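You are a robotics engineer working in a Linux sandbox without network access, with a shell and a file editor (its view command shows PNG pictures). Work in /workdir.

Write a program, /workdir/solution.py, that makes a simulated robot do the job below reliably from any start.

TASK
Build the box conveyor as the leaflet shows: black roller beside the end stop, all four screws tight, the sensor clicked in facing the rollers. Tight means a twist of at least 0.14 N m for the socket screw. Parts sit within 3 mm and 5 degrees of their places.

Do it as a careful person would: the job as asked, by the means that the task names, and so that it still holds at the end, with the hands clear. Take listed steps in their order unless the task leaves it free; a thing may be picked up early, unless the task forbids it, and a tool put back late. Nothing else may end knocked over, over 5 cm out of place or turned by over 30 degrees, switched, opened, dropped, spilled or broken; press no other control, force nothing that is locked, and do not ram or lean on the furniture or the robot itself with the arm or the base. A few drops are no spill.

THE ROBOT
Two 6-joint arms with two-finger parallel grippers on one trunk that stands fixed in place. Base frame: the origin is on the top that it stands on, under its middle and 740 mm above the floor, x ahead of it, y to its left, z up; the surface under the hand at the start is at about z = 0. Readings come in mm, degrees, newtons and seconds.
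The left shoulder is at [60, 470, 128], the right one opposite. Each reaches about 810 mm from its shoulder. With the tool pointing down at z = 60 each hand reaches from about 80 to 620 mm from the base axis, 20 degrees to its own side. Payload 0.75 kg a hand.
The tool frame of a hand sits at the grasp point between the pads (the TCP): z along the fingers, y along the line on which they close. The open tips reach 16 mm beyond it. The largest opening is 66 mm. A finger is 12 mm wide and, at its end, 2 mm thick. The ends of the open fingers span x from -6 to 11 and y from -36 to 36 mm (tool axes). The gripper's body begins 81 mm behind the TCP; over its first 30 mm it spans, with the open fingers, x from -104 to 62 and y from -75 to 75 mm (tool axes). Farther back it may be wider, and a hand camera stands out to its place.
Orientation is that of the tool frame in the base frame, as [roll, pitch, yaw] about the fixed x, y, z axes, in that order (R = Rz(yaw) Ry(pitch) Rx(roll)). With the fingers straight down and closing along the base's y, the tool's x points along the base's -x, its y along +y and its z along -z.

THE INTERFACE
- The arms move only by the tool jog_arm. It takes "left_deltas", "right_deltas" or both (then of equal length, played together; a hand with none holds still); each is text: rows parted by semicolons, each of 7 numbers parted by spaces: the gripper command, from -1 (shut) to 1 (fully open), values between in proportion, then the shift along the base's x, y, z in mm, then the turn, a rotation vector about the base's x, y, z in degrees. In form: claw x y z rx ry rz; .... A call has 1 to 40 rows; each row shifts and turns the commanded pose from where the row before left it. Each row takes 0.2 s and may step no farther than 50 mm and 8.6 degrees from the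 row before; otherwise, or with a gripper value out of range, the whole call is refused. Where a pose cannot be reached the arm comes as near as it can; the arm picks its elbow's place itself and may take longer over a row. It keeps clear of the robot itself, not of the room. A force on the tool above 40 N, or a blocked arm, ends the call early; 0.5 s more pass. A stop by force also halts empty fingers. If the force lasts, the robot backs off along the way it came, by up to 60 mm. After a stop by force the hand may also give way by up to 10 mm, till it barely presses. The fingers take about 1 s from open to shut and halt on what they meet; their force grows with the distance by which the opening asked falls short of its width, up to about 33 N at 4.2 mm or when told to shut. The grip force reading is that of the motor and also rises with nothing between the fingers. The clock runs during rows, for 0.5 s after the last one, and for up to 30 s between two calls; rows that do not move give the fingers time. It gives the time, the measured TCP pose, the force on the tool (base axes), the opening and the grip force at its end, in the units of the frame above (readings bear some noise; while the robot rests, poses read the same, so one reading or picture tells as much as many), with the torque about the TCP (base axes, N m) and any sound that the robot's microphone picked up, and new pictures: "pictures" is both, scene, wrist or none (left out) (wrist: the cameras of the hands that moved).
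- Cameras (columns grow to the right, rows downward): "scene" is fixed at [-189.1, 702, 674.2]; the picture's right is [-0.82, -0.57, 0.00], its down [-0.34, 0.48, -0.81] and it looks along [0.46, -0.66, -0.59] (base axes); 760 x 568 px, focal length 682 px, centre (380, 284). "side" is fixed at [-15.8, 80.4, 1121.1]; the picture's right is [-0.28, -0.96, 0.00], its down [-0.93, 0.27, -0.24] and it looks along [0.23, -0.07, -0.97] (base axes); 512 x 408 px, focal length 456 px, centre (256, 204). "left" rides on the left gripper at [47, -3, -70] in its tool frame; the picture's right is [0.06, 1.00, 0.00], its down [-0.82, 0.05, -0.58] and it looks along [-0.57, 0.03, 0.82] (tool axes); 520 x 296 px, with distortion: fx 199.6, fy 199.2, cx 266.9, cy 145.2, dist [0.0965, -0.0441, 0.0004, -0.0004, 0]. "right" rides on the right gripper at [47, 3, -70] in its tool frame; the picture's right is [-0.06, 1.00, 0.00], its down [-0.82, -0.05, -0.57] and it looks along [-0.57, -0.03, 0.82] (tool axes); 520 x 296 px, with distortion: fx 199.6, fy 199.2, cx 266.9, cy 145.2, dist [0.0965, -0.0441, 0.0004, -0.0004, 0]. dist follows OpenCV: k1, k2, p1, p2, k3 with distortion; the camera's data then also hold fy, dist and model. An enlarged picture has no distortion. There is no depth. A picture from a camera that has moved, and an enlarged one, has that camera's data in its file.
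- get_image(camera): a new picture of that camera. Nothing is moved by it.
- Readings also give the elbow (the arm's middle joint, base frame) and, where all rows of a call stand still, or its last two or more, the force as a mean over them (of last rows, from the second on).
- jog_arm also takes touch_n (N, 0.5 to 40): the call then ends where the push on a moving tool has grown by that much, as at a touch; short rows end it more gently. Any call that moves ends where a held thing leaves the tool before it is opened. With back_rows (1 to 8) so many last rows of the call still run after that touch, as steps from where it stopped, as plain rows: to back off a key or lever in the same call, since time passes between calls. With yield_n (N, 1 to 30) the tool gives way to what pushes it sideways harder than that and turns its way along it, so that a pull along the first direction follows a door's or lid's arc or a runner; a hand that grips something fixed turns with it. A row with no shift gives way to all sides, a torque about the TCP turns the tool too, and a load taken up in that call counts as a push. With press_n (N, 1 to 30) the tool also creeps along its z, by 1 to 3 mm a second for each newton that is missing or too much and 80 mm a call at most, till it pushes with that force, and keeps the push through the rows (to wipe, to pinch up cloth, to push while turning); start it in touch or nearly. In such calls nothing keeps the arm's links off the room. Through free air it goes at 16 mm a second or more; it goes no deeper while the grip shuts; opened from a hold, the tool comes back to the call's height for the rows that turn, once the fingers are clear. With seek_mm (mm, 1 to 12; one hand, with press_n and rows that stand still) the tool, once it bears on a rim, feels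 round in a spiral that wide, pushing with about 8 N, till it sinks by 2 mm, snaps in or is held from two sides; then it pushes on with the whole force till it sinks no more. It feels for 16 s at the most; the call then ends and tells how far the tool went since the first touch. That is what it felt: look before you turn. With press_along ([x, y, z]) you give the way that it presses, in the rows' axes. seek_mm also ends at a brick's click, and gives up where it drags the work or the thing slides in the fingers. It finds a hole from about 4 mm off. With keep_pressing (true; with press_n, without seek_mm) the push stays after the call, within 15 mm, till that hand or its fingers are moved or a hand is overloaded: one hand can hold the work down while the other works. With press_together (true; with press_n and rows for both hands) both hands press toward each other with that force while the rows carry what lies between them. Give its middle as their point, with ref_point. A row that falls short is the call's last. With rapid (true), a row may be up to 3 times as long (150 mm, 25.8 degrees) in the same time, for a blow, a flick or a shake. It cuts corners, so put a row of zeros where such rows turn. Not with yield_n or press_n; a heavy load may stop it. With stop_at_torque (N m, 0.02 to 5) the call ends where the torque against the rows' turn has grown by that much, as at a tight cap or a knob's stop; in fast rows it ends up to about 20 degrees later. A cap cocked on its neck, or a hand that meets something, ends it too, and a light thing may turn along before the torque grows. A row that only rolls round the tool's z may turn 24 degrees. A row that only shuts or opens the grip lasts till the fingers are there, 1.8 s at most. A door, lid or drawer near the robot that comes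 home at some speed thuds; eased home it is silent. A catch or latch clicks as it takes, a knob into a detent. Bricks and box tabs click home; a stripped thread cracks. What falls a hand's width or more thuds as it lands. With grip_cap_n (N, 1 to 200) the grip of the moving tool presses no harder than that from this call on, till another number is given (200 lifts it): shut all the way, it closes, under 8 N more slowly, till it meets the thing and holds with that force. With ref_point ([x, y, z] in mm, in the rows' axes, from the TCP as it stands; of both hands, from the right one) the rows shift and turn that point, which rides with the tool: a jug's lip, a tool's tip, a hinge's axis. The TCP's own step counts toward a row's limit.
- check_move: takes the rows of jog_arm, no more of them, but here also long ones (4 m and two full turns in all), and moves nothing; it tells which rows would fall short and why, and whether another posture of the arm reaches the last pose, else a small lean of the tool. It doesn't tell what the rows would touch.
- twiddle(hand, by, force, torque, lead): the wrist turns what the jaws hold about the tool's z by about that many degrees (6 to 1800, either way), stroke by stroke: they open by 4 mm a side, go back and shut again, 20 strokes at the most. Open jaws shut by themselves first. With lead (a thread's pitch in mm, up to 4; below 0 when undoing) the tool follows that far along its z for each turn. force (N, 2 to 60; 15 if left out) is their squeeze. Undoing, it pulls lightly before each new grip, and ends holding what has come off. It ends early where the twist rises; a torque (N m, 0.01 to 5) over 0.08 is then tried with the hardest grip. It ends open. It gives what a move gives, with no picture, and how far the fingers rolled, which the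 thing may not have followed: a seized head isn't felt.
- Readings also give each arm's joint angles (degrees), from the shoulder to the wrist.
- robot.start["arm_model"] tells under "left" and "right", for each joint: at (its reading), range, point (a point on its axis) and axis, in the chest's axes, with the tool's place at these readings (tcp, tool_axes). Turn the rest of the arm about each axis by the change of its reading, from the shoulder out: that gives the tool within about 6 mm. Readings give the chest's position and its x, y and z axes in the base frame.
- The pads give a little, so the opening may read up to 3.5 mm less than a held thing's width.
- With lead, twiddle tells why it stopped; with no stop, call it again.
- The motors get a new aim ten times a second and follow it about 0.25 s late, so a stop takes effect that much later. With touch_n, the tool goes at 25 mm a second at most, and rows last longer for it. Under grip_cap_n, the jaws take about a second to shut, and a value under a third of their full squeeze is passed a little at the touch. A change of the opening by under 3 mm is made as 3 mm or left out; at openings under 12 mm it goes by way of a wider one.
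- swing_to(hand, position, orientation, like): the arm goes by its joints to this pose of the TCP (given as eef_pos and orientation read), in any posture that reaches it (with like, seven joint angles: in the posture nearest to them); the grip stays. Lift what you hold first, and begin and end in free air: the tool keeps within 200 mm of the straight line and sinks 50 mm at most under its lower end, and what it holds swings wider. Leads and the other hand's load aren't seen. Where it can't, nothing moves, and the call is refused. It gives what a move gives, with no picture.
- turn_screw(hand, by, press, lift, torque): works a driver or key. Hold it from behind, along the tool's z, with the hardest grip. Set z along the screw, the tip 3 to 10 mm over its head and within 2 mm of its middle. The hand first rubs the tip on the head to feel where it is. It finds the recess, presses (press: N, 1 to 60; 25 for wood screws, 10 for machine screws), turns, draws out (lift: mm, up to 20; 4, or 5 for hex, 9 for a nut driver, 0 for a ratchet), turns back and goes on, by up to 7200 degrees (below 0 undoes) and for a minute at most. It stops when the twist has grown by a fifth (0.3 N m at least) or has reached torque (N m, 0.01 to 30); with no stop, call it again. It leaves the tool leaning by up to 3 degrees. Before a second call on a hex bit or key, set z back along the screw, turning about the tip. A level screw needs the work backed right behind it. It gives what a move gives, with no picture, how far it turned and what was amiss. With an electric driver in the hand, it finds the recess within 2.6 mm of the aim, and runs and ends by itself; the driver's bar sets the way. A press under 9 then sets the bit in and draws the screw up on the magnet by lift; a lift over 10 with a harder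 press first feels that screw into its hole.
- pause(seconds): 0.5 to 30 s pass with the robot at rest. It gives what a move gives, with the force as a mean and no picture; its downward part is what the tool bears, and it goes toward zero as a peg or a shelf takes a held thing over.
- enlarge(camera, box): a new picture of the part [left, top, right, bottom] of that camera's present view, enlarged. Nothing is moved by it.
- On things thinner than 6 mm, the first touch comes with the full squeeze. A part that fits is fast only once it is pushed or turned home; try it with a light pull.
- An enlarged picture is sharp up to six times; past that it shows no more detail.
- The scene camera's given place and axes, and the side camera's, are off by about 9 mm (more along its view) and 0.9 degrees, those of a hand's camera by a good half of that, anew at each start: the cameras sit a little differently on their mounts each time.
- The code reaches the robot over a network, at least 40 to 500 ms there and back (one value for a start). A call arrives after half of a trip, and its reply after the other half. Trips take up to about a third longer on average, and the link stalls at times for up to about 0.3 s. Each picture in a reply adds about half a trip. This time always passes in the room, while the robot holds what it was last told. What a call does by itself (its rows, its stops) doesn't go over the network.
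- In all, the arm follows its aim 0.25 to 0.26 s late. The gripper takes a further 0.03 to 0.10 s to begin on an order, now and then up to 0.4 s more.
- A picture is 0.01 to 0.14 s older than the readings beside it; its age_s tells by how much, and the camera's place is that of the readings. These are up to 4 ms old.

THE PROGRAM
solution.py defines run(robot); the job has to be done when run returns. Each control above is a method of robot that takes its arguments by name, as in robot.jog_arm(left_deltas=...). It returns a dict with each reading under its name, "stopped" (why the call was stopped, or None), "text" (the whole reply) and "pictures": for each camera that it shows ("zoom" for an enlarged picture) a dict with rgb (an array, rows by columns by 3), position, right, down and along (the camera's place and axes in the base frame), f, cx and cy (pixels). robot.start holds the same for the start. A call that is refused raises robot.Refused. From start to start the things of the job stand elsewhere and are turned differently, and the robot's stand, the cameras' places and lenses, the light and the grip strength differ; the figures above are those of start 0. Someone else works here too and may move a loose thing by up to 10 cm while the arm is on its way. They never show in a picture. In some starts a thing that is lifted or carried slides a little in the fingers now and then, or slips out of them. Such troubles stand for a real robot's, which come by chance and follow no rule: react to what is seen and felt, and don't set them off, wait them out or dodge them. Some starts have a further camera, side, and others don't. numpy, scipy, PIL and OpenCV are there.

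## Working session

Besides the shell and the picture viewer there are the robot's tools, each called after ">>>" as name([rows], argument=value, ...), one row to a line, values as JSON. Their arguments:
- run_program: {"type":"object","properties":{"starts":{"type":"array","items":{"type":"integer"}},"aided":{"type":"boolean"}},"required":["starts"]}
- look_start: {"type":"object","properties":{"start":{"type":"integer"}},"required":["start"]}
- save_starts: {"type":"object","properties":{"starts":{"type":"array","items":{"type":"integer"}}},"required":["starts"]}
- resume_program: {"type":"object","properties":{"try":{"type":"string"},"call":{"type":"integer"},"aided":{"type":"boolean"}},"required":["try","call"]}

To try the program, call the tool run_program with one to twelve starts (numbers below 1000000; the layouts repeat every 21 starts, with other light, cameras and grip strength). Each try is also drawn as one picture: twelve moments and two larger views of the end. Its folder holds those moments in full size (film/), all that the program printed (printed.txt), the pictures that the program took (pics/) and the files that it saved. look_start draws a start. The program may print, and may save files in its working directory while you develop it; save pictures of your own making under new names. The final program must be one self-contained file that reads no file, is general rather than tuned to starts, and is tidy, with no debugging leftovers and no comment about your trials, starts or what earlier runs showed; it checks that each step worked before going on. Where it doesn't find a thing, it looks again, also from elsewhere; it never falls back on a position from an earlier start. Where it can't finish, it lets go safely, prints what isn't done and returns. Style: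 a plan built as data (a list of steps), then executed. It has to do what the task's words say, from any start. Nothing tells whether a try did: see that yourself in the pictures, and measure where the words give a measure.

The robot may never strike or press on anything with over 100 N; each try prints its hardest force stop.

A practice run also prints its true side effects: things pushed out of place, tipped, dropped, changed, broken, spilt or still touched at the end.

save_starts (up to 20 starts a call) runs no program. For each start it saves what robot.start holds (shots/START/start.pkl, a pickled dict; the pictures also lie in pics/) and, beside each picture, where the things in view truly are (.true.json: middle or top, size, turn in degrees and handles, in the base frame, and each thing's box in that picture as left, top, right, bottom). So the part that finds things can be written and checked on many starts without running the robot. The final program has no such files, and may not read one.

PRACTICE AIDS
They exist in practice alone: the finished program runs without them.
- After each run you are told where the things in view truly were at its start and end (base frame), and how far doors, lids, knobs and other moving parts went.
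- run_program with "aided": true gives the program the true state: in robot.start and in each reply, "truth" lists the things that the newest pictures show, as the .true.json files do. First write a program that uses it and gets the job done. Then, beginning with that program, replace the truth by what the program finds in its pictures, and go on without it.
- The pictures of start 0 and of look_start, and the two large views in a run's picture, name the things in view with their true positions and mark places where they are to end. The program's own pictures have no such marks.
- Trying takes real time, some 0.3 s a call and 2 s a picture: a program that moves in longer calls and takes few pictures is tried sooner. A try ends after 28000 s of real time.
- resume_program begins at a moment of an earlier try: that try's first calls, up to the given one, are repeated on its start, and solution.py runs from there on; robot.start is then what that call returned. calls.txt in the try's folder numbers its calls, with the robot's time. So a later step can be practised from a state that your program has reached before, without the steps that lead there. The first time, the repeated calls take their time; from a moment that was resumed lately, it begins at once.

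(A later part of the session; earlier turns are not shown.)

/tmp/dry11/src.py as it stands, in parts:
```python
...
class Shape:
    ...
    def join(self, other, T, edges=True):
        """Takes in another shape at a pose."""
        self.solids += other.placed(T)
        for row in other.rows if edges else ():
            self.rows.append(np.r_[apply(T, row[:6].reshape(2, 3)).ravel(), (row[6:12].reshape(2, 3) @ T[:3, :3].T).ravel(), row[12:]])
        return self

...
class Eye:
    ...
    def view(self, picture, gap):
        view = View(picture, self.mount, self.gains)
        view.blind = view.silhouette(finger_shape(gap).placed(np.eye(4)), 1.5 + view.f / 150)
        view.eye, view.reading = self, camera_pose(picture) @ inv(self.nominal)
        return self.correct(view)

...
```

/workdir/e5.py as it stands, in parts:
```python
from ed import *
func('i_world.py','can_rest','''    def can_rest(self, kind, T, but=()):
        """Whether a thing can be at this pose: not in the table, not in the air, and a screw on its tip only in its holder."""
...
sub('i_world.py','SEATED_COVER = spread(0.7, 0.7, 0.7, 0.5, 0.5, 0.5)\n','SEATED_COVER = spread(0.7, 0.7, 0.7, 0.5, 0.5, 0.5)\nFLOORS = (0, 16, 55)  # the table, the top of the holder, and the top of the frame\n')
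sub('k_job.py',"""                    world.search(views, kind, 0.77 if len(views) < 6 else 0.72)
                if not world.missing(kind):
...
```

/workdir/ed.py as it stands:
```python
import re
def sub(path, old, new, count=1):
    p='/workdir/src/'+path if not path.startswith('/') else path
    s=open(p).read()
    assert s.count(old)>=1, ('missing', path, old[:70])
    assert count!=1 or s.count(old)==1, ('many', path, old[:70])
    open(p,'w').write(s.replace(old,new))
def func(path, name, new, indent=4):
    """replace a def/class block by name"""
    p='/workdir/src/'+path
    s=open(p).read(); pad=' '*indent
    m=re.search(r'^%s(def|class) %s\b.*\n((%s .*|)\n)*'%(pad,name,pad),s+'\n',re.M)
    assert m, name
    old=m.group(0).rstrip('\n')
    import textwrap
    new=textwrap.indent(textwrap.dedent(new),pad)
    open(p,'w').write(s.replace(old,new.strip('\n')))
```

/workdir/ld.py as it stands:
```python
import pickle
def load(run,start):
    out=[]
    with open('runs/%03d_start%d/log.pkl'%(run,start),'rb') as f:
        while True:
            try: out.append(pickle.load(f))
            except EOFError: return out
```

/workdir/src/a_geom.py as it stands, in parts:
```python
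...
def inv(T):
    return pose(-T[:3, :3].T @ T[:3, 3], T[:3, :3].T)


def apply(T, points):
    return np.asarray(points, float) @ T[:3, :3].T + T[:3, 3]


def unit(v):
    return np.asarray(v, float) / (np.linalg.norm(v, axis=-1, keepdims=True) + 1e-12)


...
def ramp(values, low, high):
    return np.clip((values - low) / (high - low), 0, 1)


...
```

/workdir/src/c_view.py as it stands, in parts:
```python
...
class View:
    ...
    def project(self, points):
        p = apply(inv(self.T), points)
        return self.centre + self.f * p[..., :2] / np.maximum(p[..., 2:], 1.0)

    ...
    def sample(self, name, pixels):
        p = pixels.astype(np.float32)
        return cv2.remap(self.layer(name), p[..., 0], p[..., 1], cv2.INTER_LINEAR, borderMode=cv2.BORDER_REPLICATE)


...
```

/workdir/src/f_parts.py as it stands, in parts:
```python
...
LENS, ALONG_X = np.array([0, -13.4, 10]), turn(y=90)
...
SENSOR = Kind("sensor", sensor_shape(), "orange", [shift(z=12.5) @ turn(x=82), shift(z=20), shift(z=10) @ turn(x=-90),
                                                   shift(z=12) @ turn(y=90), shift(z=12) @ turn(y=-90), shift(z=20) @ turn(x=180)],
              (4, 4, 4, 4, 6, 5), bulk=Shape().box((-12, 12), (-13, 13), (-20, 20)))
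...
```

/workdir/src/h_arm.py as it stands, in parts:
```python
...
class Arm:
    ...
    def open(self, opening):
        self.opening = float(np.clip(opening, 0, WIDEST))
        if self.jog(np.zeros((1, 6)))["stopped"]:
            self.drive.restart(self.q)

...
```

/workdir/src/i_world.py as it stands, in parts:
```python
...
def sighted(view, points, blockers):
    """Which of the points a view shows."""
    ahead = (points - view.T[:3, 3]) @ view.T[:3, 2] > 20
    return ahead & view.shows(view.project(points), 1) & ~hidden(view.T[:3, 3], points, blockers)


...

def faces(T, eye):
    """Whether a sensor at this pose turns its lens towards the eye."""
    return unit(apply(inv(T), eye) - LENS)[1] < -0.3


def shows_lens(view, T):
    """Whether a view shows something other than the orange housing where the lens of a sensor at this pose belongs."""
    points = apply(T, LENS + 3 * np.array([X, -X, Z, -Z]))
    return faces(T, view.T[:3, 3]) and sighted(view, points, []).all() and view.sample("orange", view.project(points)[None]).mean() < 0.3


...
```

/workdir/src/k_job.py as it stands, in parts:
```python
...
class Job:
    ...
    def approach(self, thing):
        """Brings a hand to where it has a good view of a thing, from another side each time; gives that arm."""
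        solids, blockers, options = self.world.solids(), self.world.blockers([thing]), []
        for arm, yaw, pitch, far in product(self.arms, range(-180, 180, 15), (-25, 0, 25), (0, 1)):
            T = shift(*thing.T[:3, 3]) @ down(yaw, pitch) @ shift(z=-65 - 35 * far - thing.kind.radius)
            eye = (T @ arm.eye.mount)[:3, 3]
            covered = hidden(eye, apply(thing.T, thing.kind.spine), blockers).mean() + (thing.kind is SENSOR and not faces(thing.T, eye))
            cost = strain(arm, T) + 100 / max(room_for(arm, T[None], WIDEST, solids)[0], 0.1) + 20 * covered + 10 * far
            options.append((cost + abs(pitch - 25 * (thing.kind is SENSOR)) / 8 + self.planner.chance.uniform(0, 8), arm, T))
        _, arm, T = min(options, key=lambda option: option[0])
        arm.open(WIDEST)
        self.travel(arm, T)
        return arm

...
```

View /workdir/o.png

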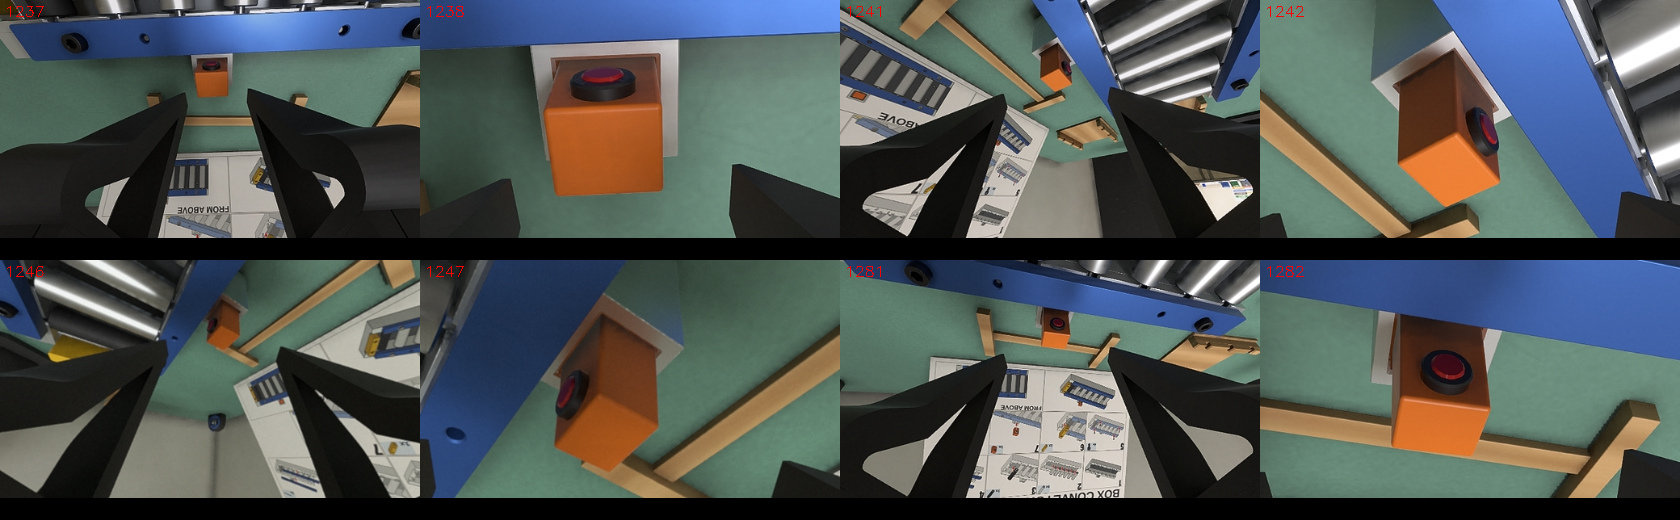

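```bash
cd /workdir; cat > e1.py <<'EOF'
from ed import *
sub('i_world.py', '''def faces(T, eye):
    """Whether a sensor at this pose turns its lens towards the eye."""
    return unit(apply(inv(T), eye) - LENS)[1] < -0.3
''', '''def facing(T, eye):
    """How squarely a sensor at this pose turns its lens towards the eye, as a cosine."""
    return -unit(apply(inv(T), eye) - LENS)[1]
''')
sub('i_world.py', '''    return faces(T, view.T[:3, 3]) and sighted(view, points, []).all() and view.sample("orange", view.project(points)[None]).mean() < 0.3
''', '''    in_sight = facing(T, view.T[:3, 3]) > 0.27 and sighted(view, points, []).all()
    return in_sight and view.sample("orange", view.project(points)[None]).mean() < 0.3
''')
sub('k_job.py', '''(thing.kind is SENSOR and not faces(thing.T, eye))''', '''(thing.kind is SENSOR) * ramp(facing(thing.T, eye), 0.6, 0.3)''')
EOF
PYTHONPATH=. python3 e1.py; grep -n 'faces(' src/*.py; grep -n 'def ramp' -A4 src/a_geom.py; for s in 90 95; do sed -n '/STEP 12/,/STEP 13/p' runs/048_start$s/notes.txt | grep 'stroke\|gauge' | cut -c1-170; done; grep -h 'stroke 24' runs/048_start*/notes.txt | awk '{m=0; for(i=9;i<=NF;i++) if($i>m)m=$i; printf "%.2f ", m}'
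```

```text
79:def ramp(values, low, high):
80-    return np.clip((values - low) / (high - low), 0, 1)
81-
82-
83-def spread(*sigmas):
390 514s   gauge 4.16 truth [322.0, -190.0, 63.0, 0] fits fra:0.78/706/1.0 scr:0.83/92/1.0 scr:0.83/92/1.0 scr:0.83/92/1.0 scr:0.83/92/1.0
396 520s   gauge 3.92 truth [322.0, -190.0, 63.0, 0] fits fra:0.78/691/1.0 scr:0.84/93/1.0 scr:0.84/93/1.0 scr:0.83/93/1.0 scr:0.83/93/1.0
404 532s   stroke 2 z 84.90 gap 11.80 0.01 0.07
409 538s   gauge 3.26 truth [322.0, -190.0, 62.0, 0] fits fra:0.77/701/1.0 scr:0.85/92/1.0 scr:0.85/92/1.0 scr:0.85/92/1.0 scr:0.51/94/1.0
415 547s   stroke 2 z 85.50 gap 11.60 0.08 -0.00
420 553s   gauge 2.16 truth [322.0, -190.0, 61.0, 0] fits fra:0.77/700/1.0 scr:0.85/91/1.0 scr:0.85/91/1.0 scr:0.85/91/1.0 scr:0.51/93/1.0
426 562s   stroke 2 z 84.40 gap 11.80 -0.01 0.03
431 569s   gauge 0.86 truth [322.0, -190.0, 60.0, 0] fits fra:0.77/706/1.0 scr:0.86/90/1.0 scr:0.86/90/1.0 scr:0.55/92/1.0 scr:0.54/93/1.0
459 595s   stroke 24 z 83.00 gap 11.80 0.02 0.02 0.05 0.04 0.07 0.15 0.14 0.08 0.08 0.05 0.01 0.01 0.01 0.11 0.04 0.06 0.10 0.10 0.08 0.09 -0.02 -0.02 0.00 0.01
464 601s   gauge 0.04 truth [322.0, -190.0, 59.0, 0] fits fra:0.78/709/1.0 scr:0.86/90/1.0 scr:0.86/90/1.0 scr:0.54/92/1.0 scr:0.54/92/1.0
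494 629s   stroke 24 z 83.80 gap 12.20 0.07 0.01 0.08 0.05 0.05 0.09 0.17 0.11 0.09 0.05 0.00 0.01 -0.00 -0.01 0.04 -0.05 0.08 0.00 0.12 0.02 0.03 0.22 0.25 0.14
499 635s   gauge -0.79 truth [322.0, -190.0, 58.0, 0] fits fra:0.79/704/1.0 scr:0.86/89/1.0 scr:0.58/91/1.0 scr:0.58/91/1.0 scr:0.58/91/1.0
510 646s   stroke 24 z 83.20 gap 12.30 0.08 0.15 0.25 0.30 0.20
515 650s   gauge -1.08 truth [322.0, -190.0, 58.0, 0] fits fra:0.79/688/1.0 scr:0.87/64/1.0 scr:0.56/92/1.0 scr:0.55/92/1.0 scr:0.56/91/1.0
391 500s   gauge 4.45 truth [322.0, -190.0, 63.0, 0] fits fra:0.78/735/1.0 scr:0.84/90/1.0 scr:0.84/90/1.0 scr:0.84/90/1.0 scr:0.84/90/1.0
396 505s   gauge 4.02 truth [322.0, -190.0, 63.0, 0] fits fra:0.78/699/1.0 scr:0.83/91/1.0 scr:0.83/91/1.0 scr:0.83/91/1.0 scr:0.83/91/1.0
403 514s   stroke 2 z 85.70 gap 11.40 -0.01 -0.03
408 520s   gauge 2.60 truth [322.0, -190.0, 62.0, 0] fits fra:0.77/725/1.0 scr:0.84/89/1.0 scr:0.84/89/1.0 scr:0.84/89/1.0 scr:0.53/93/1.0
414 529s   stroke 2 z 83.90 gap 11.40 0.08 0.10
419 535s   gauge 1.76 truth [322.0, -190.0, 61.0, 0] fits fra:0.78/723/1.0 scr:0.84/89/1.0 scr:0.84/89/1.0 scr:0.84/89/1.0 scr:0.53/92/1.0
425 543s   stroke 2 z 82.20 gap 11.40 -0.05 0.13
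430 549s   gauge 0.64 truth [322.0, -190.0, 60.0, 0] fits fra:0.78/721/1.0 scr:0.84/88/1.0 scr:0.84/88/1.0 scr:0.54/91/1.0 scr:0.54/91/1.0
459 573s   stroke 24 z 83.00 gap 11.40 0.13 0.03 0.12 0.16 0.06 0.05 0.04 0.03 0.03 0.05 -0.06 -0.05 -0.03 -0.03 0.02 -0.06 -0.09 -0.02 -0.03 0.08 0.09 0.11 0.09 0.08
464 579s   gauge -0.30 truth [322.0, -190.0, 59.0, 0] fits fra:0.79/715/1.0 scr:0.85/88/1.0 scr:0.85/88/1.0 scr:0.55/90/1.0 scr:0.55/90/1.0
494 605s   stroke 24 z 83.40 gap 11.00 -0.01 0.03 0.13 0.05 0.02 -0.02 0.03 -0.00 -0.00 -0.05 0.01 -0.08 -0.04 -0.04 0.07 -0.05 -0.03 0.03 -0.05 0.01 0.07 0.13 0.31 0.32
499 611s   gauge -1.13 truth [322.0, -190.0, 58.0, 0] fits fra:0.80/721/1.0 scr:0.86/65/1.0 scr:0.59/90/1.0 scr:0.59/90/1.0 scr:0.59/90/1.0
510 621s   stroke 24 z 81.80 gap 11.90 0.02 0.16 0.27 0.19 0.34
515 624s   gauge -1.53 truth [322.0, -190.0, 58.0, 0] fits fra:0.80/701/1.0 scr:0.86/65/1.0 scr:0.86/65/1.0 scr:0.56/91/1.0 scr:0.56/91/1.0
0.10 0.13 0.27 0.25 0.13 0.15 0.21 0.25 0.15 0.23 0.30 0.40 0.10 0.20 0.22 0.34 0.23 0.26 0.24 0.12 0.10 0.22 0.44 0.13 0.14 0.36 0.24 0.17 0.29 0.29 0.10 0.12 0.23 0.27 0.11 0.15 0.22 0.24 0.10 0.12 0.23 0.27 0.15 0.22 0.25 0.15 0.25 0.30 0.12 0.12 0.22 0.21 0.18 0.24 0.27 0.15 0.09 0.24 0.27 0.14 0.15 0.35 0.27 0.11 0.10 0.39 0.23 0.16 0.23 0.29 0.12 0.29 0.38 0.10 0.32 0.28 0.14 0.29 0.23 0.09 0.10 0.28 0.21 0.09 0.13 0.22 0.23 0.15 0.25 0.32 0.12 0.27 0.20 0.16 0.19 0.26 0.36 0.14 0.17 0.25 0.31 0.16 0.32 0.34 0.11 0.12 0.31 0.21 0.14 0.15 0.26 0.21 0.11 0.32 0.26 
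```

```bash
cd /workdir; cat > t2.py <<'EOF'
import glob,re,numpy as np
from collections import Counter
finals=[];free=[];false=0;nfree=0
for f in sorted(glob.glob('runs/0(37|40|42|48)'.replace('(37|40|42|48)','[34][0278]')+'_start*/notes.txt')):
    steps=re.split(r'STEP \d+ ',open(f).read())
    for s in steps:
        if not s.startswith('tighten'): continue
        st=[[float(x) for x in l.split()[8:]] for l in s.splitlines() if ' stroke 24' in l]
        if not st: continue
        finals.append(st[-1])
        pr=[sum(v>0.18 for v in t)>=2 for t in st]
        if len(st[-1])>10 or sum(v>0.18 for v in st[-1])<3: print(f, [(len(t),sum(v>.18 for v in t)) for t in st], st[-1])
        if len(st)>=3: free+=st[0]; nfree+=1; false+=pr[0]
print(len(finals), Counter(len(t) for t in finals)); print(np.mean(free),np.std(free),np.mean(np.array(free)>.18),false,nfree)
print(np.percentile([np.mean(sorted(t)[-3:]) for t in finals],[0,5,50,95]), np.percentile([np.mean(t[2:]) for t in finals],[0,5,50,95]))
EOF
python3 t2.py
```

```text
runs/040_start52/notes.txt [(24, 0), (24, 0), (11, 3), (9, 2)] [0.11, 0.01, 0.09, 0.1, 0.15, 0.29, 0.07, 0.1, 0.39]
runs/042_start63/notes.txt [(24, 0), (24, 2), (4, 2)] [-0.0, 0.32, 0.37, 0.18]
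runs/042_start63/notes.txt [(24, 0), (24, 0), (7, 2), (11, 2), (12, 3)] [0.14, 0.2, 0.12, 0.1, 0.1, 0.14, 0.26, 0.14, 0.11, 0.13, 0.16, 0.25]
runs/042_start67/notes.txt [(24, 0), (24, 2), (12, 3)] [0.13, 0.14, 0.22, 0.1, 0.15, 0.12, 0.27, 0.13, 0.06, -0.05, 0.05, 0.28]
runs/042_start67/notes.txt [(24, 0), (24, 1), (6, 3), (6, 2)] [0.25, 0.18, 0.03, 0.09, 0.14, 0.27]
runs/042_start73/notes.txt [(24, 0), (14, 1), (6, 3), (12, 2)] [0.2, 0.13, 0.1, 0.15, 0.1, 0.18, 0.14, 0.03, 0.13, 0.13, 0.18, 0.19]
runs/042_start73/notes.txt [(24, 0), (21, 2), (11, 3)] [0.17, 0.17, 0.08, 0.24, 0.13, 0.11, 0.08, 0.0, 0.1, 0.2, 0.2]
runs/042_start73/notes.txt [(24, 0), (24, 0), (9, 3), (24, 2)] [0.14, 0.03, 0.09, 0.13, 0.27, 0.08, 0.03, 0.15, 0.12, 0.17, 0.06, 0.01, 0.12, 0.16, 0.17, 0.12, 0.03, 0.1, 0.11, 0.22, 0.11, 0.11, 0.08, 0.17]
runs/042_start79/notes.txt [(24, 0), (24, 0), (17, 2), (18, 2)] [0.1, 0.15, 0.11, 0.19, 0.12, 0.07, 0.12, 0.12, 0.1, 0.14, 0.05, 0.12, 0.12, 0.21, 0.08, -0.01, 0.1, 0.01]
runs/042_start79/notes.txt [(24, 0), (24, 0), (14, 3), (14, 3)] [0.12, 0.08, 0.17, 0.21, 0.18, 0.1, 0.11, 0.04, 0.22, 0.15, 0.17, 0.08, 0.04, 0.27]
runs/042_start80/notes.txt [(24, 0), (24, 0), (13, 3), (18, 3)] [0.15, 0.14, 0.13, 0.13, 0.17, 0.14, 0.11, 0.19, 0.16, 0.12, -0.02, 0.07, 0.24, 0.13, 0.1, 0.01, 0.11, 0.24]
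runs/042_start80/notes.txt [(24, 0), (24, 0), (11, 3), (13, 3)] [0.12, 0.21, 0.13, 0.07, 0.09, 0.13, 0.17, 0.1, 0.15, 0.07, 0.18, 0.22, 0.23]
runs/042_start82/notes.txt [(24, 0), (24, 0), (8, 3), (7, 0), (4, 2)] [0.14, 0.21, 0.18, 0.22]
runs/042_start82/notes.txt [(24, 0), (24, 0), (5, 3), (5, 2)] [0.18, 0.08, 0.12, 0.22, 0.22]
runs/048_start85/notes.txt [(24, 0), (24, 0), (7, 3), (12, 3)] [0.13, 0.19, 0.13, 0.14, 0.17, 0.12, 0.21, 0.11, 0.05, 0.11, 0.16, 0.25]
runs/048_start85/notes.txt [(24, 0), (24, 1), (7, 2), (12, 3)] [0.07, 0.15, 0.24, 0.34, 0.13, 0.08, 0.13, 0.15, 0.14, 0.08, 0.09, 0.19]
runs/048_start86/notes.txt [(24, 1), (10, 3), (5, 2)] [0.2, 0.24, 0.07, 0.17, 0.18]
runs/048_start86/notes.txt [(24, 0), (24, 0), (5, 3), (13, 3)] [0.15, 0.11, 0.13, 0.2, 0.15, 0.05, 0.12, 0.13, 0.24, 0.11, 0.05, 0.13, 0.44]
runs/048_start87/notes.txt [(24, 0), (24, 0), (8, 3), (14, 3)] [0.05, 0.19, 0.14, 0.27, 0.17, 0.11, 0.12, 0.16, 0.16, 0.13, 0.17, 0.11, 0.18, 0.23]
runs/048_start90/notes.txt [(24, 0), (24, 0), (16, 3), (12, 3)] [0.11, 0.2, 0.21, 0.13, 0.1, 0.14, 0.15, 0.15, 0.05, 0.11, 0.14, 0.19]
runs/048_start90/notes.txt [(24, 0), (24, 0), (18, 3), (4, 2)] [0.12, 0.18, 0.22, 0.27]
runs/048_start92/notes.txt [(24, 0), (5, 3), (10, 2)] [0.1, 0.08, 0.13, 0.17, 0.28, 0.16, 0.07, -0.05, 0.28, 0.18]
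runs/048_start92/notes.txt [(24, 0), (11, 3), (6, 2)] [0.16, 0.12, 0.07, 0.18, 0.23, 0.2]
runs/048_start92/notes.txt [(24, 0), (24, 0), (7, 3), (4, 2)] [0.16, 0.18, 0.21, 0.21]
runs/048_start95/notes.txt [(24, 0), (6, 3), (15, 3)] [0.2, 0.12, 0.06, 0.12, 0.12, 0.24, 0.17, 0.04, 0.18, 0.12, 0.17, 0.09, 0.08, 0.11, 0.26]
92 Counter({4: 20, 5: 18, 6: 17, 3: 8, 12: 6, 9: 5, 7: 3, 8: 3, 10: 3, 18: 2, 14: 2, 13: 2, 11: 1, 24: 1, 15: 1})
0.04752314814814815 0.04622734100892923 0.001851851851851852 0 90
[0.18333333 0.19666667 0.24       0.3       ] [0.103125   0.12996875 0.19625    0.28816667]
```

```bash
cd /workdir; cat > t3.py <<'EOF'
from ld import load
import sys,re,numpy as np
run,start=int(sys.argv[1]),int(sys.argv[2]); L=load(run,start)
txt=open('runs/%03d_start%d/notes.txt'%(run,start)).read()
shown=False
for s in re.split(r'\n(?=\d+ \d+s STEP)',txt):
    if 'tighten' not in s.split('\n')[0]: continue
    print(s.split('\n')[0])
    for l in s.splitlines():
        if ' stroke' in l: print('    ', l[:190])
        if ' gauge' in l:
            n=int(l.split()[0]); p=eval(l[l.index('['):l.index(']')+1])[:3]
            t=min([t for t in L[n][2]['truth'] if t['name']=='socket screw'],key=lambda t:np.linalg.norm(np.array(t['centre'])-p))
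            if not shown: print(t); shown=True
            print('  ',n,t['centre'][2],{k:v for k,v in t.items() if k not in('name','centre','box','size','boxes')})
EOF
python3 t3.py 42 73 | cut -c1-260
```

```text
362 450s STEP 12 tighten screw 1
{'name': 'socket screw', 'centre': [372.0, -90.0, 63.0], 'size': [13.0, 13.0, 28.0], 'yaw': 84.0, 'tilt': 0, 'foot_top_z': [49.0, 77.0]}
   367 63.0 {'yaw': 84.0, 'tilt': 0, 'foot_top_z': [49.0, 77.0]}
   373 63.0 {'yaw': 84.0, 'tilt': 0, 'foot_top_z': [49.0, 77.0]}
     381 475s   stroke 2 z 86.70 gap 12.10 0.02 0.03
   386 63.0 {'yaw': -147.0, 'tilt': 0, 'foot_top_z': [49.0, 77.0]}
     394 491s   stroke 2 z 81.40 gap 11.70 0.00 0.05
   399 62.0 {'yaw': -65.0, 'tilt': 0, 'foot_top_z': [48.0, 76.0]}
     407 508s   stroke 2 z 81.80 gap 11.30 0.00 0.07
   412 61.0 {'yaw': 6.0, 'tilt': 0, 'foot_top_z': [47.0, 75.0]}
     419 523s   stroke 2 z 79.20 gap 11.70 0.02 0.03
   424 60.0 {'yaw': 71.0, 'tilt': 0, 'foot_top_z': [46.0, 74.0]}
     452 551s   stroke 24 z 79.40 gap 11.70 0.06 0.10 0.08 0.14 0.07 0.06 0.10 0.02 0.06 0.02 0.02 0.05 0.02 0.07 0.01 0.05 0.07 0.01 0.01 0.06 0.08 0.02 0.08 0.08
   457 59.0 {'yaw': 133.0, 'tilt': 0, 'foot_top_z': [45.0, 73.0]}
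     487 581s   stroke 24 z 80.00 gap 12.10 -0.03 0.08 0.10 0.04 0.07 0.01 0.04 0.06 0.07 0.05 -0.01 0.04 0.03 0.09 -0.00 0.04 -0.01 0.02 0.05 0.07 0.11 0.12 0.16 0.25
   492 58.0 {'yaw': -158.0, 'tilt': 0, 'foot_top_z': [44.0, 72.0]}
     502 596s   stroke 24 z 79.60 gap 12.10 0.09 0.21 0.24 0.27
   507 58.0 {'yaw': -158.0, 'tilt': 0, 'foot_top_z': [44.0, 72.0]}
     522 612s   stroke 24 z 81.00 gap 11.30 0.11 0.17 0.17 0.29 0.14 0.05 0.02 0.28 0.21
   527 58.0 {'yaw': -163.0, 'tilt': 0, 'foot_top_z': [44.0, 72.0]}
557 653s STEP 14 tighten screw 2
   562 63.0 {'yaw': 26.0, 'tilt': 0, 'foot_top_z': [49.0, 77.0]}
   569 63.0 {'yaw': 26.0, 'tilt': 0, 'foot_top_z': [49.0, 77.0]}
     577 681s   stroke 2 z 86.00 gap 11.70 -0.00 0.06
   582 62.0 {'yaw': 92.0, 'tilt': 0, 'foot_top_z': [48.0, 76.0]}
     588 695s   stroke 2 z 84.30 gap 12.10 -0.01 -0.01
   593 61.0 {'yaw': 157.0, 'tilt': 0, 'foot_top_z': [47.0, 75.0]}
     600 711s   stroke 2 z 83.50 gap 12.10 -0.01 0.03
   605 60.0 {'yaw': -132.0, 'tilt': 0, 'foot_top_z': [46.0, 74.0]}
     613 728s   stroke 2 z 81.30 gap 11.30 0.07 -0.03
   618 59.0 {'yaw': -46.0, 'tilt': 0, 'foot_top_z': [45.0, 73.0]}
     646 756s   stroke 24 z 80.90 gap 11.70 0.07 0.09 0.12 0.08 0.12 0.03 0.00 -0.02 0.02 0.01 -0.00 0.05 0.04 -0.03 0.00 0.08 0.01 0.08 -0.03 0.05 -0.01 -0.03 -0.01 0.04
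   651 58.0 {'yaw': 32.0, 'tilt': 0, 'foot_top_z': [44.0, 72.0]}
     669 776s   stroke 24 z 81.60 gap 9.40 0.05 0.09 0.07 0.10 0.12 0.16 0.07 0.05 0.08 0.13 0.19 0.03 0.06 0.15
   674 58.0 {'yaw': -40.0, 'tilt': 0, 'foot_top_z': [44.0, 72.0]}
     684 789s   stroke 24 z 83.50 gap 11.30 0.28 0.11 0.04 -0.04 0.28 0.25
   689 58.0 {'yaw': -48.0, 'tilt': 0, 'foot_top_z': [44.0, 72.0]}
     707 808s   stroke 24 z 81.20 gap 11.70 0.20 0.13 0.10 0.15 0.10 0.18 0.14 0.03 0.13 0.13 0.18 0.19
   712 58.0 {'yaw': -49.0, 'tilt': 0, 'foot_top_z': [44.0, 72.0]}
741 848s STEP 16 tighten screw 3
   745 63.0 {'yaw': 82.0, 'tilt': 0, 'foot_top_z': [49.0, 77.0]}
   750 63.0 {'yaw': 82.0, 'tilt': 0, 'foot_top_z': [49.0, 77.0]}
     758 868s   stroke 2 z 82.10 gap 11.70 -0.01 0.07
   763 62.0 {'yaw': 141.0, 'tilt': 0, 'foot_top_z': [48.0, 76.0]}
     771 884s   stroke 2 z 82.10 gap 12.10 0.00 -0.03
   776 61.0 {'yaw': -155.0, 'tilt': 0, 'foot_top_z': [47.0, 75.0]}
     782 899s   stroke 2 z 80.40 gap 11.70 0.04 0.03
   787 60.0 {'yaw': -96.0, 'tilt': 0, 'foot_top_z': [46.0, 74.0]}
     817 928s   stroke 24 z 79.00 gap 11.70 0.10 0.10 0.12 0.07 0.04 0.10 0.03 0.05 0.00 0.01 0.01 0.12 0.04 -0.03 0.02 0.07 -0.01 -0.01 -0.00 0.05 -0.02 0.05 0.03 0.06
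   822 59.0 {'yaw': -36.0, 'tilt': 0, 'foot_top_z': [45.0, 73.0]}
     849 956s   stroke 24 z 80.80 gap 11.70 0.06 -0.01 0.09 0.07 0.11 0.05 0.08 0.01 -0.02 0.08 -0.01 -0.01 0.06 0.05 0.06 0.00 0.01 0.03 0.24 0.26 0.18
   854 58.0 {'yaw': 67.0, 'tilt': 0, 'foot_top_z': [44.0, 72.0]}
     871 976s   stroke 24 z 78.90 gap 11.70 0.17 0.17 0.08 0.24 0.13 0.11 0.08 0.00 0.10 0.20 0.20
   876 58.0 {'yaw': 67.0, 'tilt': 0, 'foot_top_z': [44.0, 72.0]}
955 1075s STEP 18 tighten screw 4
   960 63.0 {'yaw': -152.0, 'tilt': 0, 'foot_top_z': [49.0, 77.0]}
   967 63.0 {'yaw': -152.0, 'tilt': 0, 'foot_top_z': [49.0, 77.0]}
     975 1103s   stroke 2 z 86.30 gap 11.30 -0.06 0.02
   980 62.0 {'yaw': -68.0, 'tilt': 0, 'foot_top_z': [48.0, 76.0]}
     988 1119s   stroke 2 z 84.10 gap 11.30 -0.02 0.06
   993 61.0 {'yaw': 3.0, 'tilt': 0, 'foot_top_z': [47.0, 75.0]}
     1001 1135s   stroke 2 z 82.80 gap 11.70 -0.00 0.06
   1006 60.0 {'yaw': 72.0, 'tilt': 0, 'foot_top_z': [46.0, 74.0]}
     1036 1165s   stroke 24 z 81.80 gap 12.10 0.06 0.10 0.00 0.01 0.04 0.05 0.05 0.04 0.06 0.08 0.06 0.01 0.07 0.01 -0.00 0.08 0.11 0.07 0.10 0.07 0.09 0.08 0.06 0.07
   1041 59.0 {'yaw': 142.0, 'tilt': 0, 'foot_top_z': [45.0, 73.0]}
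     1070 1194s   stroke 24 z 81.80 gap 11.70 0.06 0.10 -0.01 0.12 0.08 0.07 0.04 -0.02 0.01 0.00 0.01 0.04 0.00 -0.03 -0.05 -0.00 -0.00 0.01 0.01 -0.02 0.03 0.03 0.07 0.10
   1075 58.0 {'yaw': -133.0, 'tilt': 0, 'foot_top_z': [44.0, 72.0]}
     1088 1211s   stroke 24 z 83.30 gap 10.90 0.09 0.12 0.17 0.23 0.17 0.03 0.08 0.20 0.29
   1093 58.0 {'yaw': -170.0, 'tilt': 0, 'foot_top_z': [44.0, 72.0]}
     1121 1237s   stroke 24 z 82.70 gap 11.70 0.14 0.03 0.09 0.13 0.27 0.08 0.03 0.15 0.12 0.17 0.06 0.01 0.12 0.16 0.17 0.12 0.03 0.10 0.11 0.22 0.11 0.11 0.08 0.17
   1126 58.0 {'yaw': -171.0, 'tilt': 0, 'foot_top_z': [44.0, 72.0]}
```

```bash
cd /workdir; cat > t3.py <<'EOF'
from ld import load
import sys,re,numpy as np,glob
for d in sorted(glob.glob('runs/04[028]_start*')):
    run,start=int(d[5:8]),int(d.split('start')[1]); L=load(run,start)
    txt=open(d+'/notes.txt').read(); out=[]
    for s in re.split(r'\n(?=\d+ \d+s STEP)',txt):
        if 'tighten' not in s.split('\n')[0]: continue
        yaws=[];peaks=[]
        for l in s.splitlines():
            if ' stroke' in l: peaks.append(max([float(x) for x in l.split()[8:]] or [0]))
            if ' gauge' in l:
                n=int(l.split()[0]); p=eval(l[l.index('['):l.index(']')+1])[:3]
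                t=min([t for t in L[n][2]['truth'] if t['name']=='socket screw'],key=lambda t:np.linalg.norm(np.array(t['centre'])-p)); yaws.append(t['yaw'])
        st=[(a-b+20)%360-20 for a,b in zip(yaws,yaws[1:])][1:]
        c=np.cumsum(st); e=c[-1]-1440; 
        e2=e-st[0]
        out.append('%4d(%4d|%2d) pk %.2f'%(e,e2,st[-1],max(peaks[-3:])))
    print(run,start,' '.join(out))
EOF
python3 t3.py
```

```text
40 42 
40 45   75(-201| 0) pk 0.32   16(-273| 0) pk 0.29   11(-285| 3) pk 0.35   17(-271| 6) pk 0.30
40 51   17(-276| 7) pk 0.53   17(-276| 9) pk 0.33   11(-275| 1) pk 0.33   34(-255| 0) pk 0.35
40 52   16(-272| 5) pk 0.35   16(-282| 1) pk 0.30   18(-262| 0) pk 0.32   34(-250| 2) pk 0.39
40 53   12(-270| 1) pk 0.28   30(-257| 5) pk 0.27    9(-278| 0) pk 0.24   43(-248| 1) pk 0.29
40 56   10(-267| 1) pk 0.40   35(-259| 0) pk 0.30   34(-255| 0) pk 0.35   13(-274| 1) pk 0.25
40 57   15(-271| 0) pk 0.30   73(-214| 0) pk 0.33   74(-205| 2) pk 0.33  291(   5| 2) pk 0.30
40 59   31(-257| 5) pk 0.34   12(-276| 1) pk 0.31   10(-273| 4) pk 0.28   12(-275| 1) pk 0.29
42 63   16(-272| 1) pk 0.37   41(-223| 1) pk 0.41   17(-272| 1) pk 0.34   16(-273| 1) pk 0.24
42 67   24(-277| 1) pk 0.27   18(-272| 1) pk 0.28    7(-284| 1) pk 0.37   13(-261| 5) pk 0.30
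42 68   37(-253| 0) pk 0.34   15(-269| 5) pk 0.27   34(-255| 7) pk 0.36   17(-270| 6) pk 0.35
42 73  247(  16| 5) pk 0.29   75(-219| 1) pk 0.28   15(-286| 0) pk 0.26   19(-257| 1) pk 0.29
42 76   11(-275| 0) pk 0.25   19(-269| 5) pk 0.26   26(-265| 1) pk 0.28   49(-238| 0) pk 0.30
42 79   11(-285| 0) pk 0.45   16(-272| 1) pk 0.27   15(-273| 7) pk 0.38   14(-263| 1) pk 0.31
42 80   16(-271| 2) pk 0.33   60(-209| 2) pk 0.35    9(-273| 1) pk 0.26   13(-271| 0) pk 0.30
42 82   18(-265| 1) pk 0.25   76(-213| 1) pk 0.29   14(-273| 1) pk 0.34   19(-274| 0) pk 0.30
48 85    8(-277| 0) pk 0.27   14(-275| 1) pk 0.25   15(-283| 0) pk 0.40   10(-275| 2) pk 0.34
48 86   70(-219| 1) pk 0.26   35(-253| 8) pk 0.44   14(-276| 1) pk 0.36   17(-264| 6) pk 0.29
48 87   75(-201| 2) pk 0.27   29(-259| 1) pk 0.24   13(-271| 1) pk 0.27   12(-273|19) pk 0.25
48 90   14(-275| 0) pk 0.30   71(-218| 2) pk 0.22   57(-243| 1) pk 0.27   33(-260| 0) pk 0.27
48 91   19(-269| 1) pk 0.35   18(-272| 1) pk 0.39   16(-282| 6) pk 0.29   11(-273| 0) pk 0.38
48 92   15(-265| 1) pk 0.32   74(-216| 1) pk 0.29   11(-277| 0) pk 0.28   28(-254| 1) pk 0.23
48 93   11(-272| 1) pk 0.32   64(-227| 0) pk 0.27   13(-270| 1) pk 0.36   12(-282| 1) pk 0.31
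48 95   17(-254| 1) pk 0.34   17(-271| 0) pk 0.31   17(-272| 2) pk 0.26   16(-273| 1) pk 0.32
```

```bash
cd /workdir && ls && cat mk.sh && cat head.py tail.py && wc -l src/*.py
```

```text
__pycache__
an32.npz
an32.py
an33.py
an34.py
an35.py
an36.py
an37.py
an38.npz
an38.py
bl.py
body.py
bund.pkl
bund.py
cal2.pkl
cal23.pkl
cal44.pkl
cal8.pkl
cand.pkl
ch.py
ch2.py
cmp.py
cq.py
dev.py
dry.py
e1.py
e2.py
e3.py
e4.py
e5.py
ed.py
ex_body.py
exp1.py
exp2.py
exp3.py
f0.pkl
f16.pkl
f3.pkl
fing.py
fits.pkl
follow.pkl
fp.pkl
fr1.py
fv.py
head.py
ih
ih.sh
ih2.py
ih3.py
ihe.py
ihs.pkl
kk.py
ld.py
lg.py
lg2.py
lm.py
mk.sh
mon.sh
mont.py
nt.sh
o.png
o1.png
o1.txt
o2.txt
off.py
old
p16.prof
p4.prof
p4.txt
pf.py
pics
plot.py
pv.py
q10.py
q11.py
q12.py
q13.py
q14.py
q6.py
q7.py
q8.py
q9.py
rec.py
rf
rp.py
rq.py
runs
shots
solution.py
src
src_bak_0025
src_bak_026
src_bak_029
src_bak_030
src_bak_031
src_bak_037
src_bak_041
st.py
start0
su.py
sv.py
sy.py
t.py
t1.py
t10.py
t11.py
t12.py
t13.py
t14.py
t15.py
t16.py
t2.py
t3.py
t4.py
t5.py
t6.py
t7.py
t8.py
t9.py
tail.py
top.log
tp.py
tq.py
tr.py
tx.py
v
w0.pkl
w10.pkl
w12.pkl
w13.pkl
w3.pkl
w4.pkl
w5.pkl
w9.pkl
x19.py
x20.py
x21.py
x22.py
x_drop.py
xlib.py
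#!/bin/bash
# mk.sh [RUN START STEP [STOP [extra.py]]] : resume from the saved state before STEP;  mk.sh - - - STOP
cd /workdir
R=""; if [ -n "$1" ] && [ "$1" != "-" ]; then R=$(ls /workdir/runs/$(printf '%03d' $1)_start$2/state$(printf '%02d' $3)_*.pkl | awk '{print (index($0,"_end")>0), $0}' | sort | cut -d" " -f2 | head -1); echo $R; fi
(cat head.py; for f in src/*.py; do cat $f; echo; echo; done; cat rec.py; sed "s#RESUMEPATH#$R#; s#STOPAT#${4:-99}#; s#SKIPLIST#$SKIP#" body.py; [ -n "$5" ] && cat $5) > solution.py; python3 -m py_compile solution.py
"""Builds the box conveyor: finds the parts with the hand cameras, then works through PLAN and checks every step."""
import re
from contextlib import suppress
from itertools import product

import cv2
import numpy as np
from scipy.linalg import block_diag
from scipy.spatial.transform import Rotation

RAD = np.pi / 180
X, Y, Z = np.eye(3)


def run(robot):
    job = Job(robot)
    for k, step in enumerate(PLAN):
        if not job.do(step):
            for last in GIVING_UP:
                job.do(last)
            print("Not done:", ", ".join(left.name for left in PLAN[k:]))
            return
    print("The conveyor is built.")
    84 src/a_geom.py
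   127 src/b_shape.py
   217 src/c_view.py
    78 src/d_links.py
    89 src/e_belief.py
   183 src/f_parts.py
    98 src/g_eye.py
   182 src/h_arm.py
   304 src/i_world.py
   244 src/j_plan.py
   542 src/k_job.py
  2148 total
```

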